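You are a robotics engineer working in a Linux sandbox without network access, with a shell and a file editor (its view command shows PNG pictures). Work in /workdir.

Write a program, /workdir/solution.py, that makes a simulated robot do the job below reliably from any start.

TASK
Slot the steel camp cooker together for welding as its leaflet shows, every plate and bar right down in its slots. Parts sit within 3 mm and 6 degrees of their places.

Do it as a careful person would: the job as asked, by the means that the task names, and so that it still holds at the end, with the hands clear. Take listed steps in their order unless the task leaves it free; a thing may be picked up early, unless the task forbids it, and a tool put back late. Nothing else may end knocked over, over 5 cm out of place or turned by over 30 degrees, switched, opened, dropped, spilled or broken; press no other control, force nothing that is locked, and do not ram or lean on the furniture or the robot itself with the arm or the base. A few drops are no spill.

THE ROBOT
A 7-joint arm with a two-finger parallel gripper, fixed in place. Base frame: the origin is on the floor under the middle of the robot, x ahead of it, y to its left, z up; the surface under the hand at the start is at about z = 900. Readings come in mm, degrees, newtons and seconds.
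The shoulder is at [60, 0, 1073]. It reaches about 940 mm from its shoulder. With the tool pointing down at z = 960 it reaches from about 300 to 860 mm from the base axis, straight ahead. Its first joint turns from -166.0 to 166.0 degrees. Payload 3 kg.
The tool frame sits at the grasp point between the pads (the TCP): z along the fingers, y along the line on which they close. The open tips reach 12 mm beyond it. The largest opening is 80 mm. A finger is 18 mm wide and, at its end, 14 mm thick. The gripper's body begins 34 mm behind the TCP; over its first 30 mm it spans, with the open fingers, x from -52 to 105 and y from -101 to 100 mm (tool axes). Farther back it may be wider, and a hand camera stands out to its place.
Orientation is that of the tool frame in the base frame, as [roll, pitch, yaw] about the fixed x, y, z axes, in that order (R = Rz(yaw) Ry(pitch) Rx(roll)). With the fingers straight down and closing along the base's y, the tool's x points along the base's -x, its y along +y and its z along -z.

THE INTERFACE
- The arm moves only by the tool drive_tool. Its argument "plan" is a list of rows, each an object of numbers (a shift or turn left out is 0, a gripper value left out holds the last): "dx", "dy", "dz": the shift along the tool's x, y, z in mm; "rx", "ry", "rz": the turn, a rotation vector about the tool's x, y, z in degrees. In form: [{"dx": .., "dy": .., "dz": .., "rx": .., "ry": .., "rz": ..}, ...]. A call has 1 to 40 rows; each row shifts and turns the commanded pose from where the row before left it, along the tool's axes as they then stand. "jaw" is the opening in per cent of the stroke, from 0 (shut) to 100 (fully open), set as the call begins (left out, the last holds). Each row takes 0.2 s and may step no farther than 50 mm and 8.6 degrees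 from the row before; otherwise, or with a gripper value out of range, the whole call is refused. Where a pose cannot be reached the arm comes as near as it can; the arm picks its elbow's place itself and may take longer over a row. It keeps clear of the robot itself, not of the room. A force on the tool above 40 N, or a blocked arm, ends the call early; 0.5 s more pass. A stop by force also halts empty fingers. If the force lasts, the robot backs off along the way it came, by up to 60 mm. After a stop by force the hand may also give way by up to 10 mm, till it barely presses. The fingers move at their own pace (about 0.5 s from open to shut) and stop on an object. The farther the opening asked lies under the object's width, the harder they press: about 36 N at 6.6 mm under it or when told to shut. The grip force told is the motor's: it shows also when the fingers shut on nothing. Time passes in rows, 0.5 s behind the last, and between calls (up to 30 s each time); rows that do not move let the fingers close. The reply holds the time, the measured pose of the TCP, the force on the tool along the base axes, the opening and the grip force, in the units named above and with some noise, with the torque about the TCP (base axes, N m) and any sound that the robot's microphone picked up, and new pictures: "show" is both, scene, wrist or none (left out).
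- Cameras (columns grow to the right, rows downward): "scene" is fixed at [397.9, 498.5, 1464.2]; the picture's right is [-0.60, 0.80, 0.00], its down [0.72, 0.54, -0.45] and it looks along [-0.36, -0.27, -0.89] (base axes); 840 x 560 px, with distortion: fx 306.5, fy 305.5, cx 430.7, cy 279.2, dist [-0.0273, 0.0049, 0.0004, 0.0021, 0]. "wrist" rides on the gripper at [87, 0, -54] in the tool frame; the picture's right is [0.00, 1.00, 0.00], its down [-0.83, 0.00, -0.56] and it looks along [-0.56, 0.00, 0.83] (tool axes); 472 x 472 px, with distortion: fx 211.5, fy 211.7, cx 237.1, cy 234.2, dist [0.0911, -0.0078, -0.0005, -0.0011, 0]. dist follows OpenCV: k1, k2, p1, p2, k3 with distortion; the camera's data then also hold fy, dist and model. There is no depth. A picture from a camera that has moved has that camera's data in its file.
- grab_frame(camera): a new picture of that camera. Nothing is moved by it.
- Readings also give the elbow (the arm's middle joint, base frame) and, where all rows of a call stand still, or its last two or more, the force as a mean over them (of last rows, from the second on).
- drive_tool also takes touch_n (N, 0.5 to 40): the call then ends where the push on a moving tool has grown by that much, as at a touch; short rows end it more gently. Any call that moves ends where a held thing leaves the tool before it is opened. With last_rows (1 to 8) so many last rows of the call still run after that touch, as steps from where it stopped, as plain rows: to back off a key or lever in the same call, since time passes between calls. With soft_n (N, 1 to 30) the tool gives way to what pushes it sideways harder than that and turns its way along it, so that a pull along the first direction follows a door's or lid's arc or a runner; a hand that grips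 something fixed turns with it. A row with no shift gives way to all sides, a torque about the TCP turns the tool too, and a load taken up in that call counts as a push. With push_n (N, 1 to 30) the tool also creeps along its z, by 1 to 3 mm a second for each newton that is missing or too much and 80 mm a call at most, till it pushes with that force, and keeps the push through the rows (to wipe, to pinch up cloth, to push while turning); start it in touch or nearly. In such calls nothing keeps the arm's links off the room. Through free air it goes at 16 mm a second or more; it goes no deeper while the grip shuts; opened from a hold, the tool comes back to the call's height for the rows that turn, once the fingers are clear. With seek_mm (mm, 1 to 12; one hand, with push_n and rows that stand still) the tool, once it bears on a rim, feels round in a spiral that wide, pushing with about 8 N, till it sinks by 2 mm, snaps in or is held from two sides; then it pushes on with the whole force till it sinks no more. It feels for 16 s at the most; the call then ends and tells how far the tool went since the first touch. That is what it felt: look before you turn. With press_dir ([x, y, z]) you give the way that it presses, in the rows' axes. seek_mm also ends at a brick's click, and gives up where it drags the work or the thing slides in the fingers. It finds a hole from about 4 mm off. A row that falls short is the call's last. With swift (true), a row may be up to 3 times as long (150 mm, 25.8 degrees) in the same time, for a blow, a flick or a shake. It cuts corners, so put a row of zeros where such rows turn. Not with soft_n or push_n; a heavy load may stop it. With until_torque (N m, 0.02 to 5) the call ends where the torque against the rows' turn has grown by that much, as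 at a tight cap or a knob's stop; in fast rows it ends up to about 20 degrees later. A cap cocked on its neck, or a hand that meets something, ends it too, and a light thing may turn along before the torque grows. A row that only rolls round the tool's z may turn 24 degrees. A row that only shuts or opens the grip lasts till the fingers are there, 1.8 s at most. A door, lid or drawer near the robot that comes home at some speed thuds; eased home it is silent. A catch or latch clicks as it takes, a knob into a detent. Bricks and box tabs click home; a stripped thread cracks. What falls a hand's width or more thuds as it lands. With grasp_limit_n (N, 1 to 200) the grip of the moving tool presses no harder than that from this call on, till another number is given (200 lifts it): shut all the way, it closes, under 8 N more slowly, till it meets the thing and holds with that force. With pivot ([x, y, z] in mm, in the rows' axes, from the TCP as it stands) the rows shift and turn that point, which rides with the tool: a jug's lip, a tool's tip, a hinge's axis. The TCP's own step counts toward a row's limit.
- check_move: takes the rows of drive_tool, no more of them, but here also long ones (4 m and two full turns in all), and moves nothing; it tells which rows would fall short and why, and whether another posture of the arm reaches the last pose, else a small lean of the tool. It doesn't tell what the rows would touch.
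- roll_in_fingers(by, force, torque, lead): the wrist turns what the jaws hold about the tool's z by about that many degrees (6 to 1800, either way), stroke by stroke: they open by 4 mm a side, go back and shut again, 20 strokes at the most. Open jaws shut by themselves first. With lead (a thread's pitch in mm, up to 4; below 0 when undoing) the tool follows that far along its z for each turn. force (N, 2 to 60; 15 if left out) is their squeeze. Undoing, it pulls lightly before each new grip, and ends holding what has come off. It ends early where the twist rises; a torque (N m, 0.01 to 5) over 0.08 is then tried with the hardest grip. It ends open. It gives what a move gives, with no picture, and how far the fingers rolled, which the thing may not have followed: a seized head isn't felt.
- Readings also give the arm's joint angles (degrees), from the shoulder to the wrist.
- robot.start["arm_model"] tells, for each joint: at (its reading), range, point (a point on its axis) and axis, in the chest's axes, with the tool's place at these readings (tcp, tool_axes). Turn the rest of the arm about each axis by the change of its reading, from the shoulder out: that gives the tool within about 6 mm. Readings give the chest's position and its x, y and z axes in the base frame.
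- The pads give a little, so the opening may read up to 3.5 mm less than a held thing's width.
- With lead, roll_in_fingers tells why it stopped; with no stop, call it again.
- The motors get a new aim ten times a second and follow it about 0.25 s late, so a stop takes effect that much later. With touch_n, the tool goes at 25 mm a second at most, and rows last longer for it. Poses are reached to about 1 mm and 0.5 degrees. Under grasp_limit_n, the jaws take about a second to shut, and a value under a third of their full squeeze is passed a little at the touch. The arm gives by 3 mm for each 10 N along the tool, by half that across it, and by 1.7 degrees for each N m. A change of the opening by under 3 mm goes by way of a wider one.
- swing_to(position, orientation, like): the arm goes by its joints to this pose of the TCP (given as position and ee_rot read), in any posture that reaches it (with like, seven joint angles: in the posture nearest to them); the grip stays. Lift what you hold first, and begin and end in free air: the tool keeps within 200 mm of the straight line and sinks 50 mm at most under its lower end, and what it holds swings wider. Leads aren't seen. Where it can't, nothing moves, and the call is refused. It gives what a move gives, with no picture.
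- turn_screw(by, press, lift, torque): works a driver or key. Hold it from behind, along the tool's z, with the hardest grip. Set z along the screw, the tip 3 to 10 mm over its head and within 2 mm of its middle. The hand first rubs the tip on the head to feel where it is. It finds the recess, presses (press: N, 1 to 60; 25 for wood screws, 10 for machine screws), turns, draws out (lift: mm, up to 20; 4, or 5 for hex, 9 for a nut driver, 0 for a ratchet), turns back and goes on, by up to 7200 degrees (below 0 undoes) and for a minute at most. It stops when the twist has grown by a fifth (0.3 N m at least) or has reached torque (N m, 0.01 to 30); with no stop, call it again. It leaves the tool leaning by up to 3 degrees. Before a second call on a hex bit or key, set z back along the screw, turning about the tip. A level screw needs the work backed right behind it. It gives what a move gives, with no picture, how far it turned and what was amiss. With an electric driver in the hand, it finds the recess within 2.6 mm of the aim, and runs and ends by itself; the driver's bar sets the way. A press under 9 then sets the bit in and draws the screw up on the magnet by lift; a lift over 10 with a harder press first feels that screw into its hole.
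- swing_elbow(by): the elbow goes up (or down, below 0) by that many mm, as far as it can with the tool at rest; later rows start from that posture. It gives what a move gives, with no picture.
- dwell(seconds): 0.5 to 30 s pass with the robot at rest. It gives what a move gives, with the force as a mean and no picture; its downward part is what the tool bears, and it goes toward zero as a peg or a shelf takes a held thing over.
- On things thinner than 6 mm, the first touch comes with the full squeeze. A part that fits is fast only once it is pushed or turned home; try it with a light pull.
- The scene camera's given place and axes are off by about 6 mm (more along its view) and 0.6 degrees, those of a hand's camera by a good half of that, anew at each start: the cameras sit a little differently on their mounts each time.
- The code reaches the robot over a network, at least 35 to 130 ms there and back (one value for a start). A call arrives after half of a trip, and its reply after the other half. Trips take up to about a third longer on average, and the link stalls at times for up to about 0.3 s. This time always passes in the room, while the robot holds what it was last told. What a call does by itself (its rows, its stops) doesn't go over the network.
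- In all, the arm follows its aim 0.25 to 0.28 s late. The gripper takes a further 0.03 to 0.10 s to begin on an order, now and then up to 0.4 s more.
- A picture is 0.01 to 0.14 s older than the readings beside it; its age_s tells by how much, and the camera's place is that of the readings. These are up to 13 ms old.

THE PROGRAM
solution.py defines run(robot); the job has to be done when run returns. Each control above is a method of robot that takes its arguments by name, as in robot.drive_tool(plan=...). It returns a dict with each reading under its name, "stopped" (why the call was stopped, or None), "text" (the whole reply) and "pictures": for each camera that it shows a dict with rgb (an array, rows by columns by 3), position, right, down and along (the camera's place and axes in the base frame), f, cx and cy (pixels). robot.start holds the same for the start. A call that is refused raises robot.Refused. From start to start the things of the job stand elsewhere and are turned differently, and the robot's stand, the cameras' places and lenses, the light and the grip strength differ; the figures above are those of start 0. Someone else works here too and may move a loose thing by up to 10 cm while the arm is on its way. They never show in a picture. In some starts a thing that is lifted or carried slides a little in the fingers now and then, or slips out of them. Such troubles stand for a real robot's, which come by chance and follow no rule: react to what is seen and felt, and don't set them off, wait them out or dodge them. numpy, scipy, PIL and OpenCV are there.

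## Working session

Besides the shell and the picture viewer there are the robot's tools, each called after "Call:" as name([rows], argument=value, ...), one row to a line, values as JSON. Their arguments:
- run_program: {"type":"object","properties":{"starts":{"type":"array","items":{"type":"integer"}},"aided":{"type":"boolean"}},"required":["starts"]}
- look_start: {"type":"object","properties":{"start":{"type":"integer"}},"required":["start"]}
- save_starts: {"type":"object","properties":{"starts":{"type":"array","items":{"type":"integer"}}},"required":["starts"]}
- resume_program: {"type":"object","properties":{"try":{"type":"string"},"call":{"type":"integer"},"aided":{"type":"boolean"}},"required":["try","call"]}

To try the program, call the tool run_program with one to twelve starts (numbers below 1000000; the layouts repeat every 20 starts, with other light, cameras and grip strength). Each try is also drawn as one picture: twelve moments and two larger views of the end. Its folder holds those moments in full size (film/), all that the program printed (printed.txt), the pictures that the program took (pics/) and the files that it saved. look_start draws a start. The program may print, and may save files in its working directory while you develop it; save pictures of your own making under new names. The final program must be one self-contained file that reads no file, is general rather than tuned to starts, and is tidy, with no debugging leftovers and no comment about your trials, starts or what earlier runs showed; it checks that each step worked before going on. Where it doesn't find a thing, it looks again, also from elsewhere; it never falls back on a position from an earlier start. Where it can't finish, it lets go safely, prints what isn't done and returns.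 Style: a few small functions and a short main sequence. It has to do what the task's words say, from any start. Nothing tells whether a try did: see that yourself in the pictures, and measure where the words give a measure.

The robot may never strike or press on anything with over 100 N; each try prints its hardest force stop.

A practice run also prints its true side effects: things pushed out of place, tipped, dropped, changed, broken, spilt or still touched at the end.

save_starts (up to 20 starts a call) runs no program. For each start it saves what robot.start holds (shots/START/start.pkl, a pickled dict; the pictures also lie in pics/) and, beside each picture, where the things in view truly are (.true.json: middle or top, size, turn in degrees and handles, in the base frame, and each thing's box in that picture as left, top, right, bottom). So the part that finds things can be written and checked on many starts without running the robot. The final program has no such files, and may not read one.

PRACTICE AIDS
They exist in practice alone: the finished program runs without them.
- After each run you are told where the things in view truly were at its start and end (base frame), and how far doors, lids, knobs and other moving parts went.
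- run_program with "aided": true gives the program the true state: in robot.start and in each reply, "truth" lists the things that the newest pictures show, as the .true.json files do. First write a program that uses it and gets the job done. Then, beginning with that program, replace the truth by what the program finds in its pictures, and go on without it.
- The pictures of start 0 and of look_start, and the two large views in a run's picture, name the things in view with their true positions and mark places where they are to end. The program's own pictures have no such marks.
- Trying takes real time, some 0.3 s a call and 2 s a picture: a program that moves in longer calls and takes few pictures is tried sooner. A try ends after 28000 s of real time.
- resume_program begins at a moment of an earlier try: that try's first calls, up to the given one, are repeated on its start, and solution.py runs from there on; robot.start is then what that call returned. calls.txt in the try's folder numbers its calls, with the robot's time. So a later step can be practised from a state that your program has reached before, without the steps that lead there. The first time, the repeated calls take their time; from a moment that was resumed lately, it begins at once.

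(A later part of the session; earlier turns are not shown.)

```bash
cd /workdir/dev; cat e_job.py
```

```text
# ---------------------------------------------------------------- handling a part

# Palm, wrist and camera with a margin, as corners of boxes in the tool frame.
HAND_BOXES = [((-36, -110, -105), (36, 110, -33)), ((-60, -55, -200), (60, 55, -55)), ((30, -32, -105), (126, 32, -38))]
GRIP_DEPTH = {GRATE: 9, BAR: -0.5, **dict.fromkeys(PLATES, 24), **dict.fromkeys(FLAT.values(), -9)}


def awkwardness(T, width, obstacles):
    """How bad a tool pose is: near the end of the arm's reach or of the wrist's turn, or against something."""
    local, fingers = apply(inv(T), obstacles), ((-13, -25 - width / 2, -33), (13, 25 + width / 2, 12))
    hits = sum(((local > low) & (local < high)).all(1).sum() for low, high in [fingers, *HAND_BOXES])
    turn = abs(wrist_angle(T) + 45)
    return 2 * hits + max(0, stretch(raised(T, 25)) - 706) + 5 * max(0, turn - 157) + 0.002 * turn


def best_grip(part, places, obstacles, bumps):
    """The grip (the tool in the part's frame) and the one of the places that suit the arm best.

    Bumps are tool poses at which the hand has met something.
    """
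    choices = []
    shifts = (0,) if part.shape in (*PLATES, BAR) else (0, -12, 12, -24, 24)
    width, yaws = (0, (90, 270)) if part.shape in FLAT_PLATES else (part.shape.width, (0, 180))
    leans = (0,) if part.shape is FLAT_BAR else (0, 7, 14, 20, -7, -14, -20) if width else (0, 7, 14, 20)
    for shift, yaw, lean, place in itertools.product(shifts, yaws, leans, places):
        depth = min(GRIP_DEPTH[part.shape] - 0.12 * abs(lean), 24 - 0.4 * abs(lean))
        grip = hand_at((shift, 0, -depth), yaw, lean)
        palms = np.array([apply(T, (20, 0, -80))[:2] for T in [part.at @ grip, *bumps]])
        cost = awkwardness(part.at @ grip, width, obstacles) + awkwardness(place @ grip, width, obstacles)
        cost += 2 * np.maximum(0, 40 - norm(palms[1:] - palms[0], axis=1)).sum()
        choices.append((cost + 0.3 * abs(shift) + 0.2 * abs(lean) - 0.05 * lean, grip, place))
    note(' plan', min(c[0] for c in choices), fmt(min(choices, key=lambda choice: choice[0])[1]))  #DBG
    return min(choices, key=lambda choice: choice[0])[1:]


class Hand:
    """Takes, carries and sets down parts. Held is the pose of the part in the fingers, in the tool frame."""

    def __init__(self, arm):
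        self.arm, self.part, self.held, self.bumps = arm, None, None, []

    @property
    def carried(self):
        return self.arm.tool @ self.held

    def holds(self):
        """Whether the part is still in the fingers. If it has gone, it is taken to be where it was last."""
        if self.part and abs(self.arm.opening - self.part.shape.width) > 2.5:
            self.part.at, self.part = self.carried, None
        return self.part is not None

    def check(self):
        if not self.holds():
            raise Trouble("it is not in the fingers")

    def sight(self, part, others):
        """Makes sure from close by that the part is where it is thought to be, and corrects its pose."""
        seen = Part(part.shape, part.at)
        agreement = refine([self.arm.look()], seen, others, (1.5, 3, 0.5, 0.3, 0.1, 2))
        note(' pick fit', fmt(seen.at), round(agreement, 2))  #DBG
        if agreement < FAIR_FIT:
            raise Trouble("it is no longer where it was")
        part.at = seen.at

    def approach(self, part, grip, others):
        """Comes down to the grip with open fingers, looking at the part on the way."""
        self.arm.grip(part.shape.width + 15)
        self.arm.travel(within_reach(raised(part.at @ grip, max(60, BENCH_Z + 150 - part.at[2, 3])), 712))
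        for height in (30, 0, 0):
            self.sight(part, others)
            if not self.arm.steer(within_reach(raised(part.at @ grip, height), 715), pace=3.5, touch_n=5):
                self.bumps.append(self.arm.tool)
                raise Trouble("the hand met something")

    def set_upright(self, plate, grip, others):
        """Hooks a finger behind the top of a leaning plate, swings it up on its foot and ends at the grip."""
        lean, height, shallow = roll_of(plate.at), plate.shape.height, 6 - grip[2, 3]
        self.approach(plate, pose(roll=-lean) @ pose((0, 6 * np.sign(lean), shallow)) @ grip, others)
        foot, path = plate.at @ pose((0, 0, -height)) @ pose(roll=-lean), []
        for share in np.linspace(1, 0, 11):
            top = apply(pose(roll=share * lean), (0, 0, height))
            path.append(foot @ pose(top + (0, 7.5 * np.sign(lean), shallow * min(1, 1.4 * share))) @ grip)
        path.append(foot @ pose((0, 0, height)) @ grip)
        plate.at = foot @ pose((0, 0, height))
        if not self.arm.drive(*[within_reach(T, 712) for T in path], pace=2.5, touch_n=15):
            raise Trouble("it could not be set upright")
        self.sight(plate, others)

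    def close_on(self, part, grip):
        self.arm.grip(0)
        note(' closed', offset(part.at @ grip, self.arm.tool), self.arm.load, self.arm.opening)  #DBG
        self.part, self.held = part, inv(grip)
        self.held = self.held @ twist(offset(self.carried, part.at) * (1, 0, 1, 0, 1, 0))
        self.check()

    def carry(self, over, doubt=1):
        """Takes the part to a pose over its place and sees from two sides whether it has slid in the fingers."""
        arm, shape, views = self.arm, self.part.shape, []
        arm.rise(30)
        for aside in (14, 0):
            self.check()
            goal = within_reach(over @ pose((aside, 0, aside)) @ inv(self.held), 712)
            arm.drive(goal, pace=4, touch_n=6) if views else arm.travel(goal, shape.height)
            views.append(arm.look())
        self.check()
        views[0].carrier, views[0].hand = views[1].carrier, views[1].hand
        guesses = [Part(shape, self.carried @ pose((0, 0, -slid))) for slid in np.arange(0, 38, 2.5)]
        agreement = [refine(views, guess, [], (0.5 * doubt, 0.2, 2, 0.05, 0.2 * doubt, 0.05)) for guess in guesses]
        agreement[0] += 0.05
        note(' in hand', offset(self.carried, guesses[np.argmax(agreement)].at), round(max(agreement), 2), 'true', truth_offset(arm, self.carried), arm.opening, len(arm.robot.log))  #DBG
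        self.held = self.held @ twist(offset(self.carried, guesses[np.argmax(agreement)].at) * (1, 0, 1, 0, 1, 0))
        return views[1]

    def set_down(self, place):
        """Lifts the part just over a place nearby, lowers it till it stands there and lets go."""
        top = max(self.carried[2, 3], place[2, 3]) + 5
        for at in (self.carried, place):
            self.arm.steer(within_reach(raised(at, top - at[2, 3]) @ inv(self.held), 715), pace=4, touch_n=15)
            self.check()
        self.arm.touch(raised(self.arm.tool, place[2, 3] - top - 6))
        self.check()
        self.let_go()

    def let_go(self):
        part, self.part = self.part, None
        part.at = self.carried
        note(' let go', fmt(part.at), self.arm.load)  #DBG
        self.arm.grip(part.shape.width + 5)


class Insertion:
    """Lowers the part in the hand into the slots at its place; entry is how far it travels in them."""

    def __init__(self, hand, place, entry):
        self.hand, self.arm, self.place, self.entry = hand, hand.arm, place, entry
        self.foot = pose((0, 0, -hand.part.shape.height))
        self.lag, self.weight = offset(self.arm.tool, self.arm.aim), self.arm.load

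    @property
    def miss(self):
        return offset(self.place @ self.foot, self.hand.carried @ self.foot)

    @property
    def push(self):
        return (self.arm.load - self.weight)[:3]

    def move(self, *shifts, pace=1.5, touch_n=18):
        mouth = apply(self.place @ self.foot, (0, 0, self.entry))
        goals = [within_reach(self.place @ pose(shift) @ inv(self.hand.held), 713, mouth) for shift in shifts]
        free = self.arm.drive(*[goal @ twist(self.lag) for goal in goals], pace=pace, rest=3, touch_n=touch_n)
        self.hand.check()
        return free

    def line_up(self):
        """Bobs over the slots, making up for the arm's lag, till the part's foot is right over them."""
        for i, height in enumerate((15, 10, 6, 9, 6, 9, 6, 9, 6, 9, 6)):
            if not self.move((0, 0, self.entry + height), pace=3, touch_n=6):
                raise Trouble("it met something over its slots")
            x, y, _, _, _, yaw = abs(self.miss)
            if i > 1 and x < 0.8 and y + 0.7 * yaw < 0.4:
                break
            self.lag += 0.6 * (offset(self.arm.tool, self.arm.aim) - self.lag)
        self.weight = self.arm.load
        note('  at', i, self.miss, self.weight)  #DBG

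    def feel(self, level):
        """Slides the part about under a light push till it sinks. Returns where it did."""
        for x, sweep in itertools.product((0, 2.5, -2.5, 4.5, -4.5), (range(0, -6, -1), range(-3, 6))):
            self.move((*self.miss[:2], level + 2), (x, sweep[0], level + 2))
            for y in sweep:
                if norm(self.push[:2]) > 6:
                    break
                self.move((x, y, level - 2.5))
                note('  probe', x, y, self.miss, self.push)  #DBG
                if self.push[2] < 3 and self.miss[2] < level - 1.3:
                    return self.miss[:2]
        raise Trouble("it does not enter its slots")

    def seat(self):
        self.line_up()
        shift = (0, 0)
        for _ in range(6):
            self.move(*[(*shift, height) for height in np.linspace(self.miss[2], -6, 6)], touch_n=7)
            note('  down', self.miss, self.push)  #DBG
            if self.miss[2] < 4:
                self.move((*self.miss[:2], self.miss[2] - 4))
                note('  press', self.miss, self.push)  #DBG
                self.arm.drive(pose(self.push * (0.15, 0.15, 0.2)) @ self.arm.aim, pace=1.5, rest=3)
                return
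            shift = self.feel(self.miss[2])
        raise Trouble("it sticks in its slots")


# ---------------------------------------------------------------- a part that has fallen over

def fingertips_to(arm, spot):
    """Brings the shut fingers down to the tool pose spot."""
    arm.grip(0)
    arm.travel(within_reach(raised(spot, BENCH_Z + 150 - spot[2, 3]), 712))
    if not arm.steer(within_reach(spot, 715), pace=3.5, touch_n=5):
        raise Trouble("the fingertips did not get to it")


def drag(arm, spot, way, slope):
    """Presses the fingertips on a part at the spot and pulls it by the level shift way, and down its slope."""
    fingertips_to(arm, raised(spot, 20))
    if not arm.touch(raised(arm.tool, -33)):
        raise Trouble("the fingertips did not feel it")
    pressed = raised(arm.aim, -3)
    arm.drive(pressed, pose(way - (0, 0, 0.75 * slope * norm(way))) @ pressed, pace=2, touch_n=25)
    note(' dragged', arm.load)  #DBG


def drag_clear(arm, bar, grip, obstacles):
    """If the bar leans or lies too near to something, pulls it away. Returns whether it did."""
    level, slope = upright(bar.at), abs(bar.at[2, 1])
    x, y, z = apply(inv(level), obstacles).T
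    near = y[(abs(x - grip[0, 3]) < 16) & (abs(y) < 42) & (z > 3 - 15 * slope)]
    if len(near):
        away = -np.sign(near.sum()) * level[:3, 1]
        drag(arm, pose(away * max(0, 17 - abs(near).min())) @ level @ grip, 35 * away, slope)
    return len(near) > 0


def tip_up(arm, part, wall, obstacles):
    """Presses a lying part's foot against the wall and swings its top up. Returns the pose in which it then stands."""
    height = part.shape.width
    x, y, _ = apply(inv(wall) @ part.at, (0, -height / 2, 0))
    hands = [hand_at((0, 0, 0), 90 * side, side * lean) @ pose((9 * side, 0, -12)) for side in (1, -1) for lean in (0, 7, 14)]
    hand = min(hands, key=lambda hand: awkwardness(wall @ pose((x, y + 15, 2)) @ hand, 0, obstacles))
    fingertips_to(arm, wall @ pose((x, y + 15, 8)) @ hand)
    arm.steer(wall @ pose((x, y + 8, 3)) @ hand, pace=2, touch_n=5)
    hand = hand @ inv(arm.tool) @ arm.aim
    arc = [(x, (height - 2.5) * np.cos(a) + 1.5 * np.sin(a), (height - 3.5) * np.sin(a) + np.cos(a))
           for a in np.radians(np.arange(0, 91, 6))]
    if not arm.drive(*[wall @ pose(point) @ hand for point in [(x, y + 4, 1), *arc]], pace=2, touch_n=35):
        raise Trouble("it could not be tipped up")
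    note(' tipped', offset(wall, arm.tool)[:3], arm.load)  #DBG
    arm.rise(30)
    return wall @ pose((x, 2, height))


# ---------------------------------------------------------------- the job

# The leaflet's order. Seat: the part's pose on the base. Entry: how far it travels in its slots.
Step = namedtuple("Step", "name shape seat entry")
STEPS = [Step("grate", GRATE, pose((0, 0, 23)), 7),
         Step("first side plate", SIDE, pose((0, 55, 100)), 11),
         Step("second side plate", SIDE, pose((0, -55, 100)), 11),
         Step("vent plate", VENT, pose((55, 0, 100), 90), 100),
         Step("door plate", DOOR, pose((-55, 0, 100), 90), 100),
         Step("first pot bar", BAR, pose((30, 0, 113), 90), 17),
         Step("second pot bar", BAR, pose((0, 0, 113), 90), 17),
         Step("third pot bar", BAR, pose((-30, 0, 113), 90), 17)]


class Cooker:
    def __init__(self, arm):
        self.arm, self.hand = arm, Hand(arm)
        self.loose, self.mounted = [], []
        self.base = self.bar_rack = self.plate_rack = self.wood = self.seat = None

    def survey(self):
        self.base, views = find_base(self.arm)
        self.base.at = facing_robot(self.base.at, (-1, 0, 0))
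        self.loose = find_parts(self.arm, self.base, views)
        self.bar_rack = rack_under([part for part in self.loose if part.shape is BAR], BAR_RACK)
        self.plate_rack = rack_under([part for part in self.loose if part.shape in PLATES], PLATE_RACK)
        self.wood = tint(views, self.bar_rack)
        note('racks', fmt(self.bar_rack.at), fmt(self.plate_rack.at), self.wood)  #DBG
        self.loose.sort(key=lambda part: norm(part.at[:3, 3] - SHOULDER))

    def others(self, part):
        return [p for p in [self.base, self.bar_rack, self.plate_rack, *self.loose, *self.mounted] if p is not part]

    def obstacles(self, part):
        return np.vstack([apply(other.at, other.shape.points) for other in self.others(part)])

    def look_around(self, part):
        """Four pictures of the part's place, from other points after each failure."""
        if not self.hand.holds():
            self.arm.rise(30)
            self.arm.grip(60)
        elsewhere = max(0, part.failures - 1) % 3 * np.array([14, 0, -40, 6])
        return [self.arm.look_at(np.r_[part.at[:2, 3], BASE.top], *(how + elsewhere)) for how in CLOSER_LOOK]

    def find_again(self, views, part, kind):
        others, rack, seen = self.others(part), self.plate_rack if kind in PLATES else self.bar_rack, None
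        if part.shape in (GRATE, *PLATES) or is_over(part.at, self.base):
            seen = find_askew(views, part, others)
        seen = seen or find_stray(views, {kind, FLAT.get(kind, kind)}, part.at[:3, 3], others, rack, self.wood)
        if seen is None:
            raise Trouble("it is not to be seen where it can be picked up")
        part.shape, part.at = seen.shape, seen.at
        note(' found', part.shape is not kind, fmt(part.at))  #DBG

    def stand_plate_up(self, plate, kind):
        """Pulls a fallen plate to the end of its rack that its top points to or, once it lies there, tips it up."""
        wall = min(walls_of(self.plate_rack), key=lambda T: T[:3, 1] @ plate.at[:3, 1])
        x, y, z = apply(inv(wall) @ plate.at, (0, kind.height / 2, 0))
        if abs(x) > 90 or y > 120 or wall[:3, 1] @ plate.at[:3, 1] > -0.7:
            raise Trouble("it lies where it cannot be stood up")
        if z > 12 or abs(x) > 30 or y > 50:
            spot, slope = upright(plate.at @ pose((0, kind.height / 2 - 22, 0))), abs(plate.at[2, 1])
            way = wall[:3, :3] @ (-x if slope < 0.1 else 0, 12 - y, 0)
            grip, _ = best_grip(Part(plate.shape, spot), [pose(way) @ spot], self.obstacles(plate), self.hand.bumps)
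            drag(self.arm, spot @ grip, way, slope)
            raise Trouble("it had to be pulled to the end of the rack")
        plate.at, plate.shape = tip_up(self.arm, plate, wall, self.obstacles(plate)), kind
        raise Trouble("it had to be stood up")

    def stand_bar_up(self, bar):
        """Lays a fallen bar before its rack, with its slots toward it, and tips it up."""
        if any(other.shape is BAR and not other.failures for other in self.loose):
            raise Trouble("it has fallen over and is left till the standing bars are out of the way")
        wall = walls_of(self.bar_rack)[0]
        place = wall @ pose((0, 40, FLAT_BAR.height), 180)
        grip, _ = best_grip(bar, [place], self.obstacles(bar), self.hand.bumps)
        if drag_clear(self.arm, bar, grip, self.obstacles(bar)):
            raise Trouble("it had to be pulled clear")
        self.hand.approach(bar, raised(grip, 8), self.others(bar))
        self.arm.touch(raised(upright(bar.at) @ grip, -6))
        self.arm.rise(1.2)
        self.hand.close_on(bar, grip)
        self.arm.rise(30)
        self.arm.travel(raised(place @ grip, 30))
        self.hand.set_down(place)
        self.arm.rise(30)
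        bar.at, bar.shape = tip_up(self.arm, bar, wall, self.obstacles(bar)), BAR

    def take_deeper(self, bar, grip):
        """Too little of a bar stands over its rack for a safe grip: stands it on the rack and takes it lower down."""
        rack = self.bar_rack
        _, y, z = offset(rack.at, bar.at)[:3]
        if z < 25 and is_over(bar.at, rack, 25):
            taken = np.array([200] + [offset(rack.at, other.at)[1] for other in self.loose if other is not bar])
            free = max((s for s in (-38, -12, 12, 38) if abs(s - np.clip(y, -50, 50)) < 20), key=lambda s: min(abs(taken - s)))
            self.hand.set_down(pose(rack.at[:3, :3] @ (0, free - y, BAR.height - z)) @ bar.at)
        else:
            self.hand.let_go()
        self.arm.steer(bar.at @ raised(grip, -15.5), pace=2, touch_n=4)
        self.hand.close_on(bar, raised(grip, -15.5))

    def pick(self, part, step, views):
        """Takes the part, and turns its seat on the base the way round that suits the grip."""
        obstacles = self.obstacles(part)
        if part.shape is GRATE:
            obstacles = np.vstack([obstacles, clutter(views, part.at[:3, 3])])
        places = [self.base.at @ step.seat @ pose(yaw=yaw) for yaw in (0, 180)]
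        lean = 0 if part.shape is GRATE else roll_of(part.at)
        grip, place = best_grip(Part(part.shape, part.at @ pose(roll=-lean)), places, obstacles, self.hand.bumps)
        self.seat = inv(self.base.at) @ place
        if part.shape in PLATES and abs(lean) > 4:
            self.hand.set_upright(part, grip, self.others(part))
        else:
            self.hand.approach(part, grip, self.others(part))
        self.hand.close_on(part, grip)
        if part.shape is BAR:
            self.take_deeper(part, grip)

    def follow_base(self):
        """Looks whether the base has been moved, and takes what is built on it along."""
        views, was = self.look_around(self.base), self.base.at
        for view in views:
            view.hand.append(Part(self.hand.part.shape, view.carrier @ self.hand.held))
        seen = Part(BASE, was)
        if fit(views, seen, self.mounted) < GOOD_FIT:
            seen.at = next(likely_places(views, BASE, was[:3, 3], 260))
            seen.at = min((seen.at @ pose(yaw=yaw) for yaw in range(0, 360, 90)), key=lambda T: abs(offset(was, T)[5]))
            if fit(views, seen, [Part(part.shape, seen.at @ inv(was) @ part.at) for part in self.mounted]) < FAIR_FIT:
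                raise Trouble("the base is not to be seen")
        move = offset(was, seen.at) * (1, 1, 0, 0, 0, 1)
        note(' follow base', move)  #DBG
        for part in [self.base, *self.mounted] if norm(move) > 1 else []:
            part.at = was @ twist(move) @ inv(was) @ part.at

    def put_in(self, entry, again):
        if again:
            self.hand.carry(raised(self.base.at @ self.seat, entry + 36))
            self.follow_base()
        view = self.hand.carry(raised(self.base.at @ self.seat, entry + 36), doubt=5 if again else 1)
        seen, carried = Part(BASE, self.base.at), Part(self.hand.part.shape, self.hand.carried)
        agreement = refine([view], seen, [carried, *self.mounted], (2, 2, 0, 0, 0, 1))
        note(' base moved', offset(self.base.at, seen.at), round(agreement, 2))  #DBG
        if not again and (agreement < 0.45 or norm(offset(self.base.at, seen.at)) > 2):
            raise Trouble("the base seems to have moved")
        Insertion(self.hand, self.base.at @ self.seat, entry).seat()
        self.hand.let_go()
        self.arm.rise(50)

    def put_back(self):
        """Sets what the hand holds down where it came from, or else on what is under it."""
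        part = self.hand.part
        try:
            self.hand.carry(raised(part.at, part.shape.sunk + 36))
            Insertion(self.hand, part.at, part.shape.sunk).seat()
        except Trouble:
            self.arm.touch(raised(self.arm.tool, BENCH_Z - self.arm.tool[2, 3]))
        if self.hand.holds():
            self.hand.let_go()

    def is_seated(self, views, part, step):
        seen = Part(step.shape, self.base.at @ step.seat)
        agreement = refine(views, seen, self.others(part), (2, 2, 2, 2, 2, 2))
        error = offset(self.base.at @ step.seat, seen.at)
        note(' placed', error, round(agreement, 2))  #DBG
        return agreement > GOOD_FIT and norm(error[:3]) < 2.5 and norm(error[3:]) < 4

    def attempt(self, part, step):
        """One go at a step, from whatever state the last one left. Every third go begins with a new grip."""
        if self.hand.holds() and (part.shape is FLAT_BAR or part.failures % 3 == 0):
            self.put_back()
        held = self.hand.holds()
        if not held:
            views = self.look_around(part) if part.failures or part.shape is GRATE else []
            if is_over(part.at, self.base) and self.is_seated(views, part, step):
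                return
            if views:
                self.find_again(views, part, step.shape)
            if part.shape in FLAT_PLATES:
                self.stand_plate_up(part, step.shape)
            if part.shape is FLAT_BAR:
                self.stand_bar_up(part)
            self.pick(part, step, views)
        self.put_in(step.entry, again=held)
        if not self.is_seated([self.arm.look()], part, step):
            raise Trouble("it does not look seated")

    def mount(self, step):
        """Puts in the step's part. Of like parts, another has its turn when one cannot be fetched."""
        self.hand.bumps = []
        note(step.name, 'call', len(self.arm.robot.log), 't', self.arm.now['time'])  #DBG
        alike = [part for part in self.loose if part.shape in (step.shape, FLAT.get(step.shape))]
        for _ in range(10):
            part = self.hand.part or min(alike, key=lambda p: 0 if is_over(p.at, self.base) else 1 + p.failures // 2)
            try:
                self.attempt(part, step)
            except Trouble as trouble:
                print(f"{step.name}: {trouble}")
                note('TROUBLE', trouble, len(self.arm.robot.log))  #DBG
                part.failures += 1
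            else:
                part.at = self.base.at @ step.seat
                self.loose.remove(part)
                return self.mounted.append(part)
        raise Trouble(f"the {step.name} could not be put in")

    def inspect(self):
        views = self.look_around(self.base)
        note('final')  #DBG
        amiss = [step.name for part, step in zip(self.mounted, STEPS) if not self.is_seated(views, part, step)]
        print("Not seen right down in its slots: " + ", ".join(amiss) if amiss else "The cooker is slotted together.")

    def give_up(self, trouble):
        if self.hand.holds():
            self.put_back()
        self.arm.rise(max(30, TRAVEL_Z - self.arm.tool[2, 3]))
        missing = [step.name for step in STEPS[len(self.mounted):]] or ["the last look at the cooker"]
        print(f"Stopped because {trouble}. Not done: {', '.join(missing)}.")


def run(robot):
    robot = Rec(robot)  #DBG
    cooker = Cooker(Arm(robot))
    try:
        cooker.survey()
        for step in STEPS:
            cooker.mount(step)
        cooker.inspect()
    except Trouble as trouble:
        cooker.give_up(trouble)
    finally:  #DBG
        robot.save()  #DBG
```

```bash
cd /workdir/dev; cat a_geom.py b_vis.py
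```

```text
"""Slots the camp cooker together: grate, two side plates, vent plate, door plate, three pot bars.

Lengths are in mm, angles in degrees, poses are 4 x 4 matrices. A part's frame lies in the middle
of its top, with x along it, y across it (the way the fingers close) and z up.
"""
import itertools
from collections import namedtuple

import cv2
import numpy as np
from numpy.linalg import inv, norm
from scipy.spatial import cKDTree
from scipy.spatial.transform import Rotation

BENCH_Z = 900.0


# ---------------------------------------------------------------- poses

def pose(xyz=(0, 0, 0), yaw=0.0, pitch=0.0, roll=0.0):
    T = np.eye(4)
    T[:3, :3] = Rotation.from_euler("xyz", [roll, pitch, yaw], degrees=True).as_matrix()
    T[:3, 3] = xyz
    return T


def twist(v):
    """The pose made of a shift v[:3] and a rotation vector v[3:]."""
    T = pose(v[:3])
    T[:3, :3] = Rotation.from_rotvec(v[3:], degrees=True).as_matrix()
    return T


def offset(A, B):
    """Shift and rotation vector that lead from A to B, in A's axes."""
    D = inv(A) @ B
    return np.r_[D[:3, 3], Rotation.from_matrix(D[:3, :3]).as_rotvec(degrees=True)]


def apply(T, points):
    return np.asarray(points, float) @ T[:3, :3].T + T[:3, 3]


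def raised(T, height):
    return pose((0, 0, height)) @ T


def heading(v):
    return np.degrees(np.arctan2(v[1], v[0]))


def upright(T):
    return pose(T[:3, 3], heading(T[:3, 1]) - 90)


def roll_of(T):
    return np.degrees(np.arcsin(T[2, 1]))


def unit(v):
    return v / np.maximum(norm(v, axis=-1, keepdims=True), 1e-9)


# ---------------------------------------------------------------- shapes

class Slab:
    """Flat stock: closed outlines in its frame's x-z plane, with a thickness along y."""

    def __init__(self, loops, thickness, frame=np.eye(4)):
        self.a = np.vstack(loops).astype(float)
        self.b = np.vstack([np.roll(loop, -1, axis=0) for loop in loops]).astype(float)
        self.loops, self.half, self.frame = loops, thickness / 2, frame

    def edges(self):
        h = self.half
        for (x0, z0), (x1, z1) in zip(self.a, self.b):
            yield apply(self.frame, [(x0, -h, z0), (x1, -h, z1)])
            yield apply(self.frame, [(x0, h, z0), (x1, h, z1)])
            yield apply(self.frame, [(x0, -h, z0), (x0, h, z0)])

    def hides(self, T, eye, points):
        """Which of the points the slab covers, as seen from eye, when its part is at T."""
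        into = inv(T @ self.frame)
        eye = apply(into, eye)
        ray = apply(into, points) - eye
        ray -= 0.3 * unit(ray)
        low = np.insert(self.a.min(0), 1, -self.half)
        high = np.insert(self.a.max(0), 1, self.half)
        t = (np.array([low, high]) - eye)[:, None] / np.where(ray == 0, 1e-9, ray)
        enter, leave = np.maximum(t.min(0).max(1), 0), np.minimum(t.max(0).min(1), 1)
        hidden = enter < leave
        start = (eye + (enter[hidden, None] + 1e-6) * ray[hidden])[:, None, ::2]
        run = ((leave - enter)[hidden, None] * ray[hidden])[:, None, ::2]
        side, gap = self.b - self.a, self.a - start
        det = run[..., 0] * side[:, 1] - run[..., 1] * side[:, 0] + 1e-12
        on_run = (gap[..., 0] * side[:, 1] - gap[..., 1] * side[:, 0]) / det
        on_side = (gap[..., 0] * run[..., 1] - gap[..., 1] * run[..., 0]) / det
        ahead = (on_side >= 0) & (on_side < 1) & (on_run > 0)
        hidden[hidden] = (ahead.sum(1) % 2 == 1) | (ahead & (on_run < 1)).any(1)
        return hidden


class Shape:
    """A part made of slabs, with points sampled along all its edges.

    Top and rim are heights over the bench: of the part as it is laid out, and of the rack that it stands in.
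    """

    def __init__(self, *slabs, top=0.0, rim=0.0):
        self.slabs, self.top, self.rim = slabs, BENCH_Z + top, BENCH_Z + rim
        points, along, ids = [], [], []
        for i, (a, b) in enumerate(e for slab in slabs for e in slab.edges()):
            length = norm(b - a)
            if length > 2.9:
                for s in np.linspace(1.3, length - 1.3, max(3, int(length / 2.5))):
                    points.append(a + s * unit(b - a))
                    along.append(unit(b - a))
                    ids.append(i)
        self.points, self.along, self.ids = np.array(points), np.array(along), np.array(ids)
        self.length, self.width, self.height = np.ptp(self.points, axis=0)
        self.sunk = rim - top + self.height


def rectangle(x, z, length, height):
    return [(x + i * length / 2, z + k * height / 2) for i, k in ((-1, -1), (1, -1), (1, 1), (-1, 1))]


def slot(x, z, depth):
    """Left to right, a 5 mm slot with a chamfered mouth; it runs up from z if depth is positive."""
    c = z + np.sign(depth) * 1.5
    return [(x - 4, z), (x - 2.5, c), (x - 2.5, z + depth), (x + 2.5, z + depth), (x + 2.5, c), (x + 4, z)]


def tab(x, z, width, depth):
    left, right, end = x - width / 2, x + width / 2, z - depth
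    return [(left, z), (left, end + 1.5), (left + 1.5, end), (right - 1.5, end), (right, end + 1.5), (right, z)]


def outline(length, height, top=(), bottom=()):
    upper = [(-length / 2, 0), *itertools.chain(*top), (length / 2, 0)]
    lower = [(-length / 2, -height), *itertools.chain(*bottom), (length / 2, -height)]
    return upper + lower[::-1]


def lying(loops, thickness):
    return Slab(loops, thickness, pose((0, 0, -thickness / 2), roll=90))


def fallen(shape):
    """A plate or bar as it lies on its face, with its foot toward y."""
    return Shape(lying([np.add(loop, (0, shape.height / 2)) for loop in shape.slabs[0].loops], 4), top=4)


END_OUTLINE = outline(150, 100, bottom=[slot(x, -100, 50) for x in (-55, 55)])
BASE = Shape(lying([rectangle(0, 0, 170, 170)] + [rectangle(0, y, 41.6, 4.6) for y in (-30, 30)]
                   + [rectangle(x, y, 25, 5) for x in (-30, 30) for y in (-55, 55)], 6), top=26)
GRATE = Shape(lying([rectangle(0, 0, 96, 63)] + [rectangle(x, 0, 6, 44) for x in range(-36, 37, 12)], 3),
              *[Slab([outline(96, 20, bottom=[tab(0, -20, 40, 7)])], 3, pose((0, y, -3))) for y in (-30, 30)], top=30)
SIDE = Shape(Slab([outline(150, 100, [slot(x, 0, -50 if abs(x) > 50 else -8) for x in (-55, -30, 0, 30, 55)],
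                           [tab(x, -100, 24, 11) for x in (-30, 30)])], 4), top=115, rim=34)
VENT = Shape(Slab([END_OUTLINE], 4), top=104, rim=34)
DOOR = Shape(Slab([END_OUTLINE, rectangle(0, -50, 64, 50)], 4), top=104, rim=34)
BAR = Shape(Slab([outline(144, 30, bottom=[slot(x, -30, 9) for x in (-55, 55)])], 4), top=34, rim=16)
PLATES = (SIDE, VENT, DOOR)
FLAT = {shape: fallen(shape) for shape in (*PLATES, BAR)}
*FLAT_PLATES, FLAT_BAR = FLAT.values()
PLATE_RACK = Shape(lying([rectangle(0, 0, 174, 216)], 34), top=34)
BAR_RACK = Shape(lying([rectangle(0, 0, 168, 136)] + [rectangle(0, y, 156, 5) for y in (-50, 0, 50)], 16), top=16)
FINGER = Shape(Slab([[(0.2, 12), (16, 12), (18, -10), (30, -36), (8, -36), (6, -14), (0.2, -11)]], 23, pose(yaw=90)))
PALM = Shape(Slab([rectangle(0, -69, 28, 70)], 210))


# ---------------------------------------------------------------- pictures

class Part:
    def __init__(self, shape, at):
        self.shape, self.at, self.failures = shape, at, 0


def camera_of(picture):
    T = pose(picture["position"])
    T[:3, :3] = Rotation.from_matrix(np.column_stack([picture[k] for k in ("right", "down", "along")])).as_matrix()
    return T


class View:
    """One picture. The hand camera's views have the tool's pose and share the camera's mounting on it."""

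    def __init__(self, picture, tool=None, opening=0.0, mounting=None):
        self.focal = np.array([picture["f"], picture.get("fy", picture["f"])])
        self.centre = np.array([picture["cx"], picture["cy"]])
        self.dist = picture.get("dist", np.zeros(5))
        self.rgb = np.asarray(picture["rgb"], np.float32)
        self.light = cv2.GaussianBlur((self.rgb / 255) ** 2.2, (0, 0), 0.6)
        self.carrier, self.mounting, self.hand = np.eye(4), camera_of(picture), []
        if tool is not None:
            fingers = [Part(FINGER, tool @ pose(yaw=yaw) @ pose((0, opening / 2, 0))) for yaw in (0, 180)]
            self.carrier, self.mounting, self.hand = tool, mounting, [Part(PALM, tool), *fingers]

    @property
    def camera(self):
        return self.carrier @ self.mounting

    def project(self, points):
        p = apply(inv(self.camera), points)
        x, y = (p[..., i] / np.maximum(p[..., 2], 1e-3) for i in (0, 1))
        k1, k2, p1, p2, k3 = self.dist
        r2 = x * x + y * y
        k = 1 + r2 * (k1 + r2 * (k2 + r2 * k3))
        uv = np.stack([x * k + 2 * p1 * x * y + p2 * (r2 + 2 * x * x),
                       y * k + 2 * p2 * x * y + p1 * (r2 + 2 * y * y)], -1)
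        return np.where((r2 < 4)[..., None], uv * self.focal + self.centre, -1000)

    def shows(self, uv, margin=3):
        return ((uv > margin) & (uv < np.array(self.rgb.shape[1::-1]) - 1 - margin)).all(-1)

    def sees(self, points, parts):
        seen = self.shows(self.project(points))
        for part in [*parts, *self.hand]:
            for slab in part.shape.slabs:
                seen[seen] = ~slab.hides(part.at, self.camera[:3, 3], points[seen])
        return seen


def sample(image, uv):
    uv = uv.astype(np.float32)
    return cv2.remap(image, uv[..., 0], uv[..., 1], cv2.INTER_CUBIC, borderMode=cv2.BORDER_REPLICATE)


class Edges:
    """The edge points of a part that one view sees, each with the contrast found across it."""

    def __init__(self, view, part, others, reach):
        points = apply(part.at, part.shape.points)
        along = view.project(points + 0.1 * part.shape.along @ part.at[:3, :3].T) - view.project(points)
        seen = view.sees(points, [part, *others]) & (norm(along, axis=1) > 0.012) & (points[:, 2] > part.shape.rim)
        self.view, self.part, self.points, self.count = view, part, part.shape.points[seen], seen.sum()
        if self.count:
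            self.uv, along = view.project(points[seen]), unit(along[seen])
            self.normal = along[:, ::-1] * (1, -1)
            self.steps = np.arange(-reach, reach + 0.1, 0.5)
            line = self.uv[:, None] + np.arange(-reach - 0.5, reach + 0.6, 0.5)[:, None] * self.normal[:, None]
            light = sum(sample(view.light, line + s * along[:, None]) for s in (-0.8, 0, 0.8)) / 3
            self.rise = norm(light[:, 2:] - light[:, :-2], axis=2)
            self.contrast = 3.6 * self.rise / (abs(light[:, 1:-1].mean(2)) + 0.005) ** 0.75
            self.weight = np.ones(self.count)
            i, j = cKDTree(self.uv).query_pairs(6, output_type="ndarray").T
            ids, apart = part.shape.ids[seen], self.uv[i] - self.uv[j]
            crowded = ((ids[i] != ids[j]) & (abs((along[i] * along[j]).sum(1)) > 0.95)
                       & (abs((apart * self.normal[i]).sum(1)) < 2.2) & (norm(apart, axis=1) < 3))
            self.weight[np.r_[i[crowded], j[crowded]]] = 0.15

    def shift(self, points):
        return ((self.view.project(points) - self.uv) * self.normal).sum(1)

    def slopes(self):
        """Pixels across each edge per mm and degree: six columns for the part, six for the camera."""
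        points = apply(self.part.at, self.points)
        slope = np.column_stack([self.shift(points + d) - self.shift(points - d) for d in 0.05 * np.eye(3)]) * 10
        columns = []
        for T, sign in ((self.part.at, 1), (self.view.camera, -1)):
            local = sign * slope @ T[:3, :3]
            columns += [local, np.radians(np.cross(apply(inv(T), points), local))]
        return np.hstack(columns)

    def misses(self, window):
        """How far each edge in the picture lies from the model's, and how distinct it is."""
        before, here, after = self.rise[:, :-2], self.rise[:, 1:-1], self.rise[:, 2:]
        miss = self.steps[1:-1] + 0.25 * (after - before) / np.maximum(2 * here - before - after, 1e-6)
        miss -= self.shift(apply(self.part.at, self.points))[:, None]
        contrast = self.contrast[:, 1:-1] * ((here >= before) & (here > after))
        distinct = contrast ** 2 / (contrast ** 2 + 0.3 ** 2)
        best = np.arange(self.count), (distinct * np.sqrt(contrast) * np.exp(-(miss / window) ** 2 / 2)).argmax(1)
        return np.clip(miss[best], -50, 50), distinct[best]


def edges_in(views, part, others, reach):
    found = [Edges(view, part, [o for o in others if o is not part], reach) for view in views]
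    return [edges for edges in found if edges.count]


def search(views, part, others, span, step):
    """Moves the part to the pose, on a grid within +-span, where most of its edges show."""
    found = edges_in(views, part, others, 30)
    axes = [np.arange(-int(s / step), int(s / step) + 1) * step for s in span]
    grid = np.array(list(itertools.product(*axes)), np.float32)
    score = -1e-3 * norm(grid, axis=1)
    for edges in found:
        merit = edges.weight[:, None] * edges.contrast / (edges.contrast + 0.5)
        merit[:, [0, -1]] = 0
        for slope, row in zip(edges.slopes()[:, :6].astype(np.float32), merit):
            score += row.take((2 * (grid @ slope) + len(row) / 2).astype(int), mode="clip")
    part.at = part.at @ twist(grid[score.argmax()])


def refine(views, part, others, freedom, camera_freedom=(0,) * 6):
    """Fits the part's pose, and the hand camera's mounting if it is given freedom, to the edges.

    A freedom is the expected error in mm and degrees. Returns the share of edges that agree.
    """
    stiffness = 1 / np.maximum(np.r_[freedom, camera_freedom], 1e-4) ** 2
    moved, agreement = np.zeros(12), 0.0
    for window in (2.0, 1.0):
        found = edges_in(views, part, others, 6)
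        for scale in np.array([1, 0.7, 0.5, 0.4]) * window if found else ():
            miss, distinct = np.hstack([edges.misses(window) for edges in found])
            slopes = np.vstack([edges.slopes() for edges in found])
            worth = np.hstack([edges.weight for edges in found])
            weighted = slopes.T * worth * distinct / (1 + (miss / scale) ** 2) ** 2
            step = np.linalg.solve(weighted @ slopes + np.diag(stiffness), weighted @ miss - stiffness * moved)
            moved += step
            part.at = part.at @ twist(step[:6])
            if any(camera_freedom):
                views[0].mounting[:] = views[0].mounting @ twist(step[6:])
            agreement = worth @ ((abs(miss) < 0.7) & (distinct > 0.3)) / max(worth.sum(), 20)
    return agreement
```

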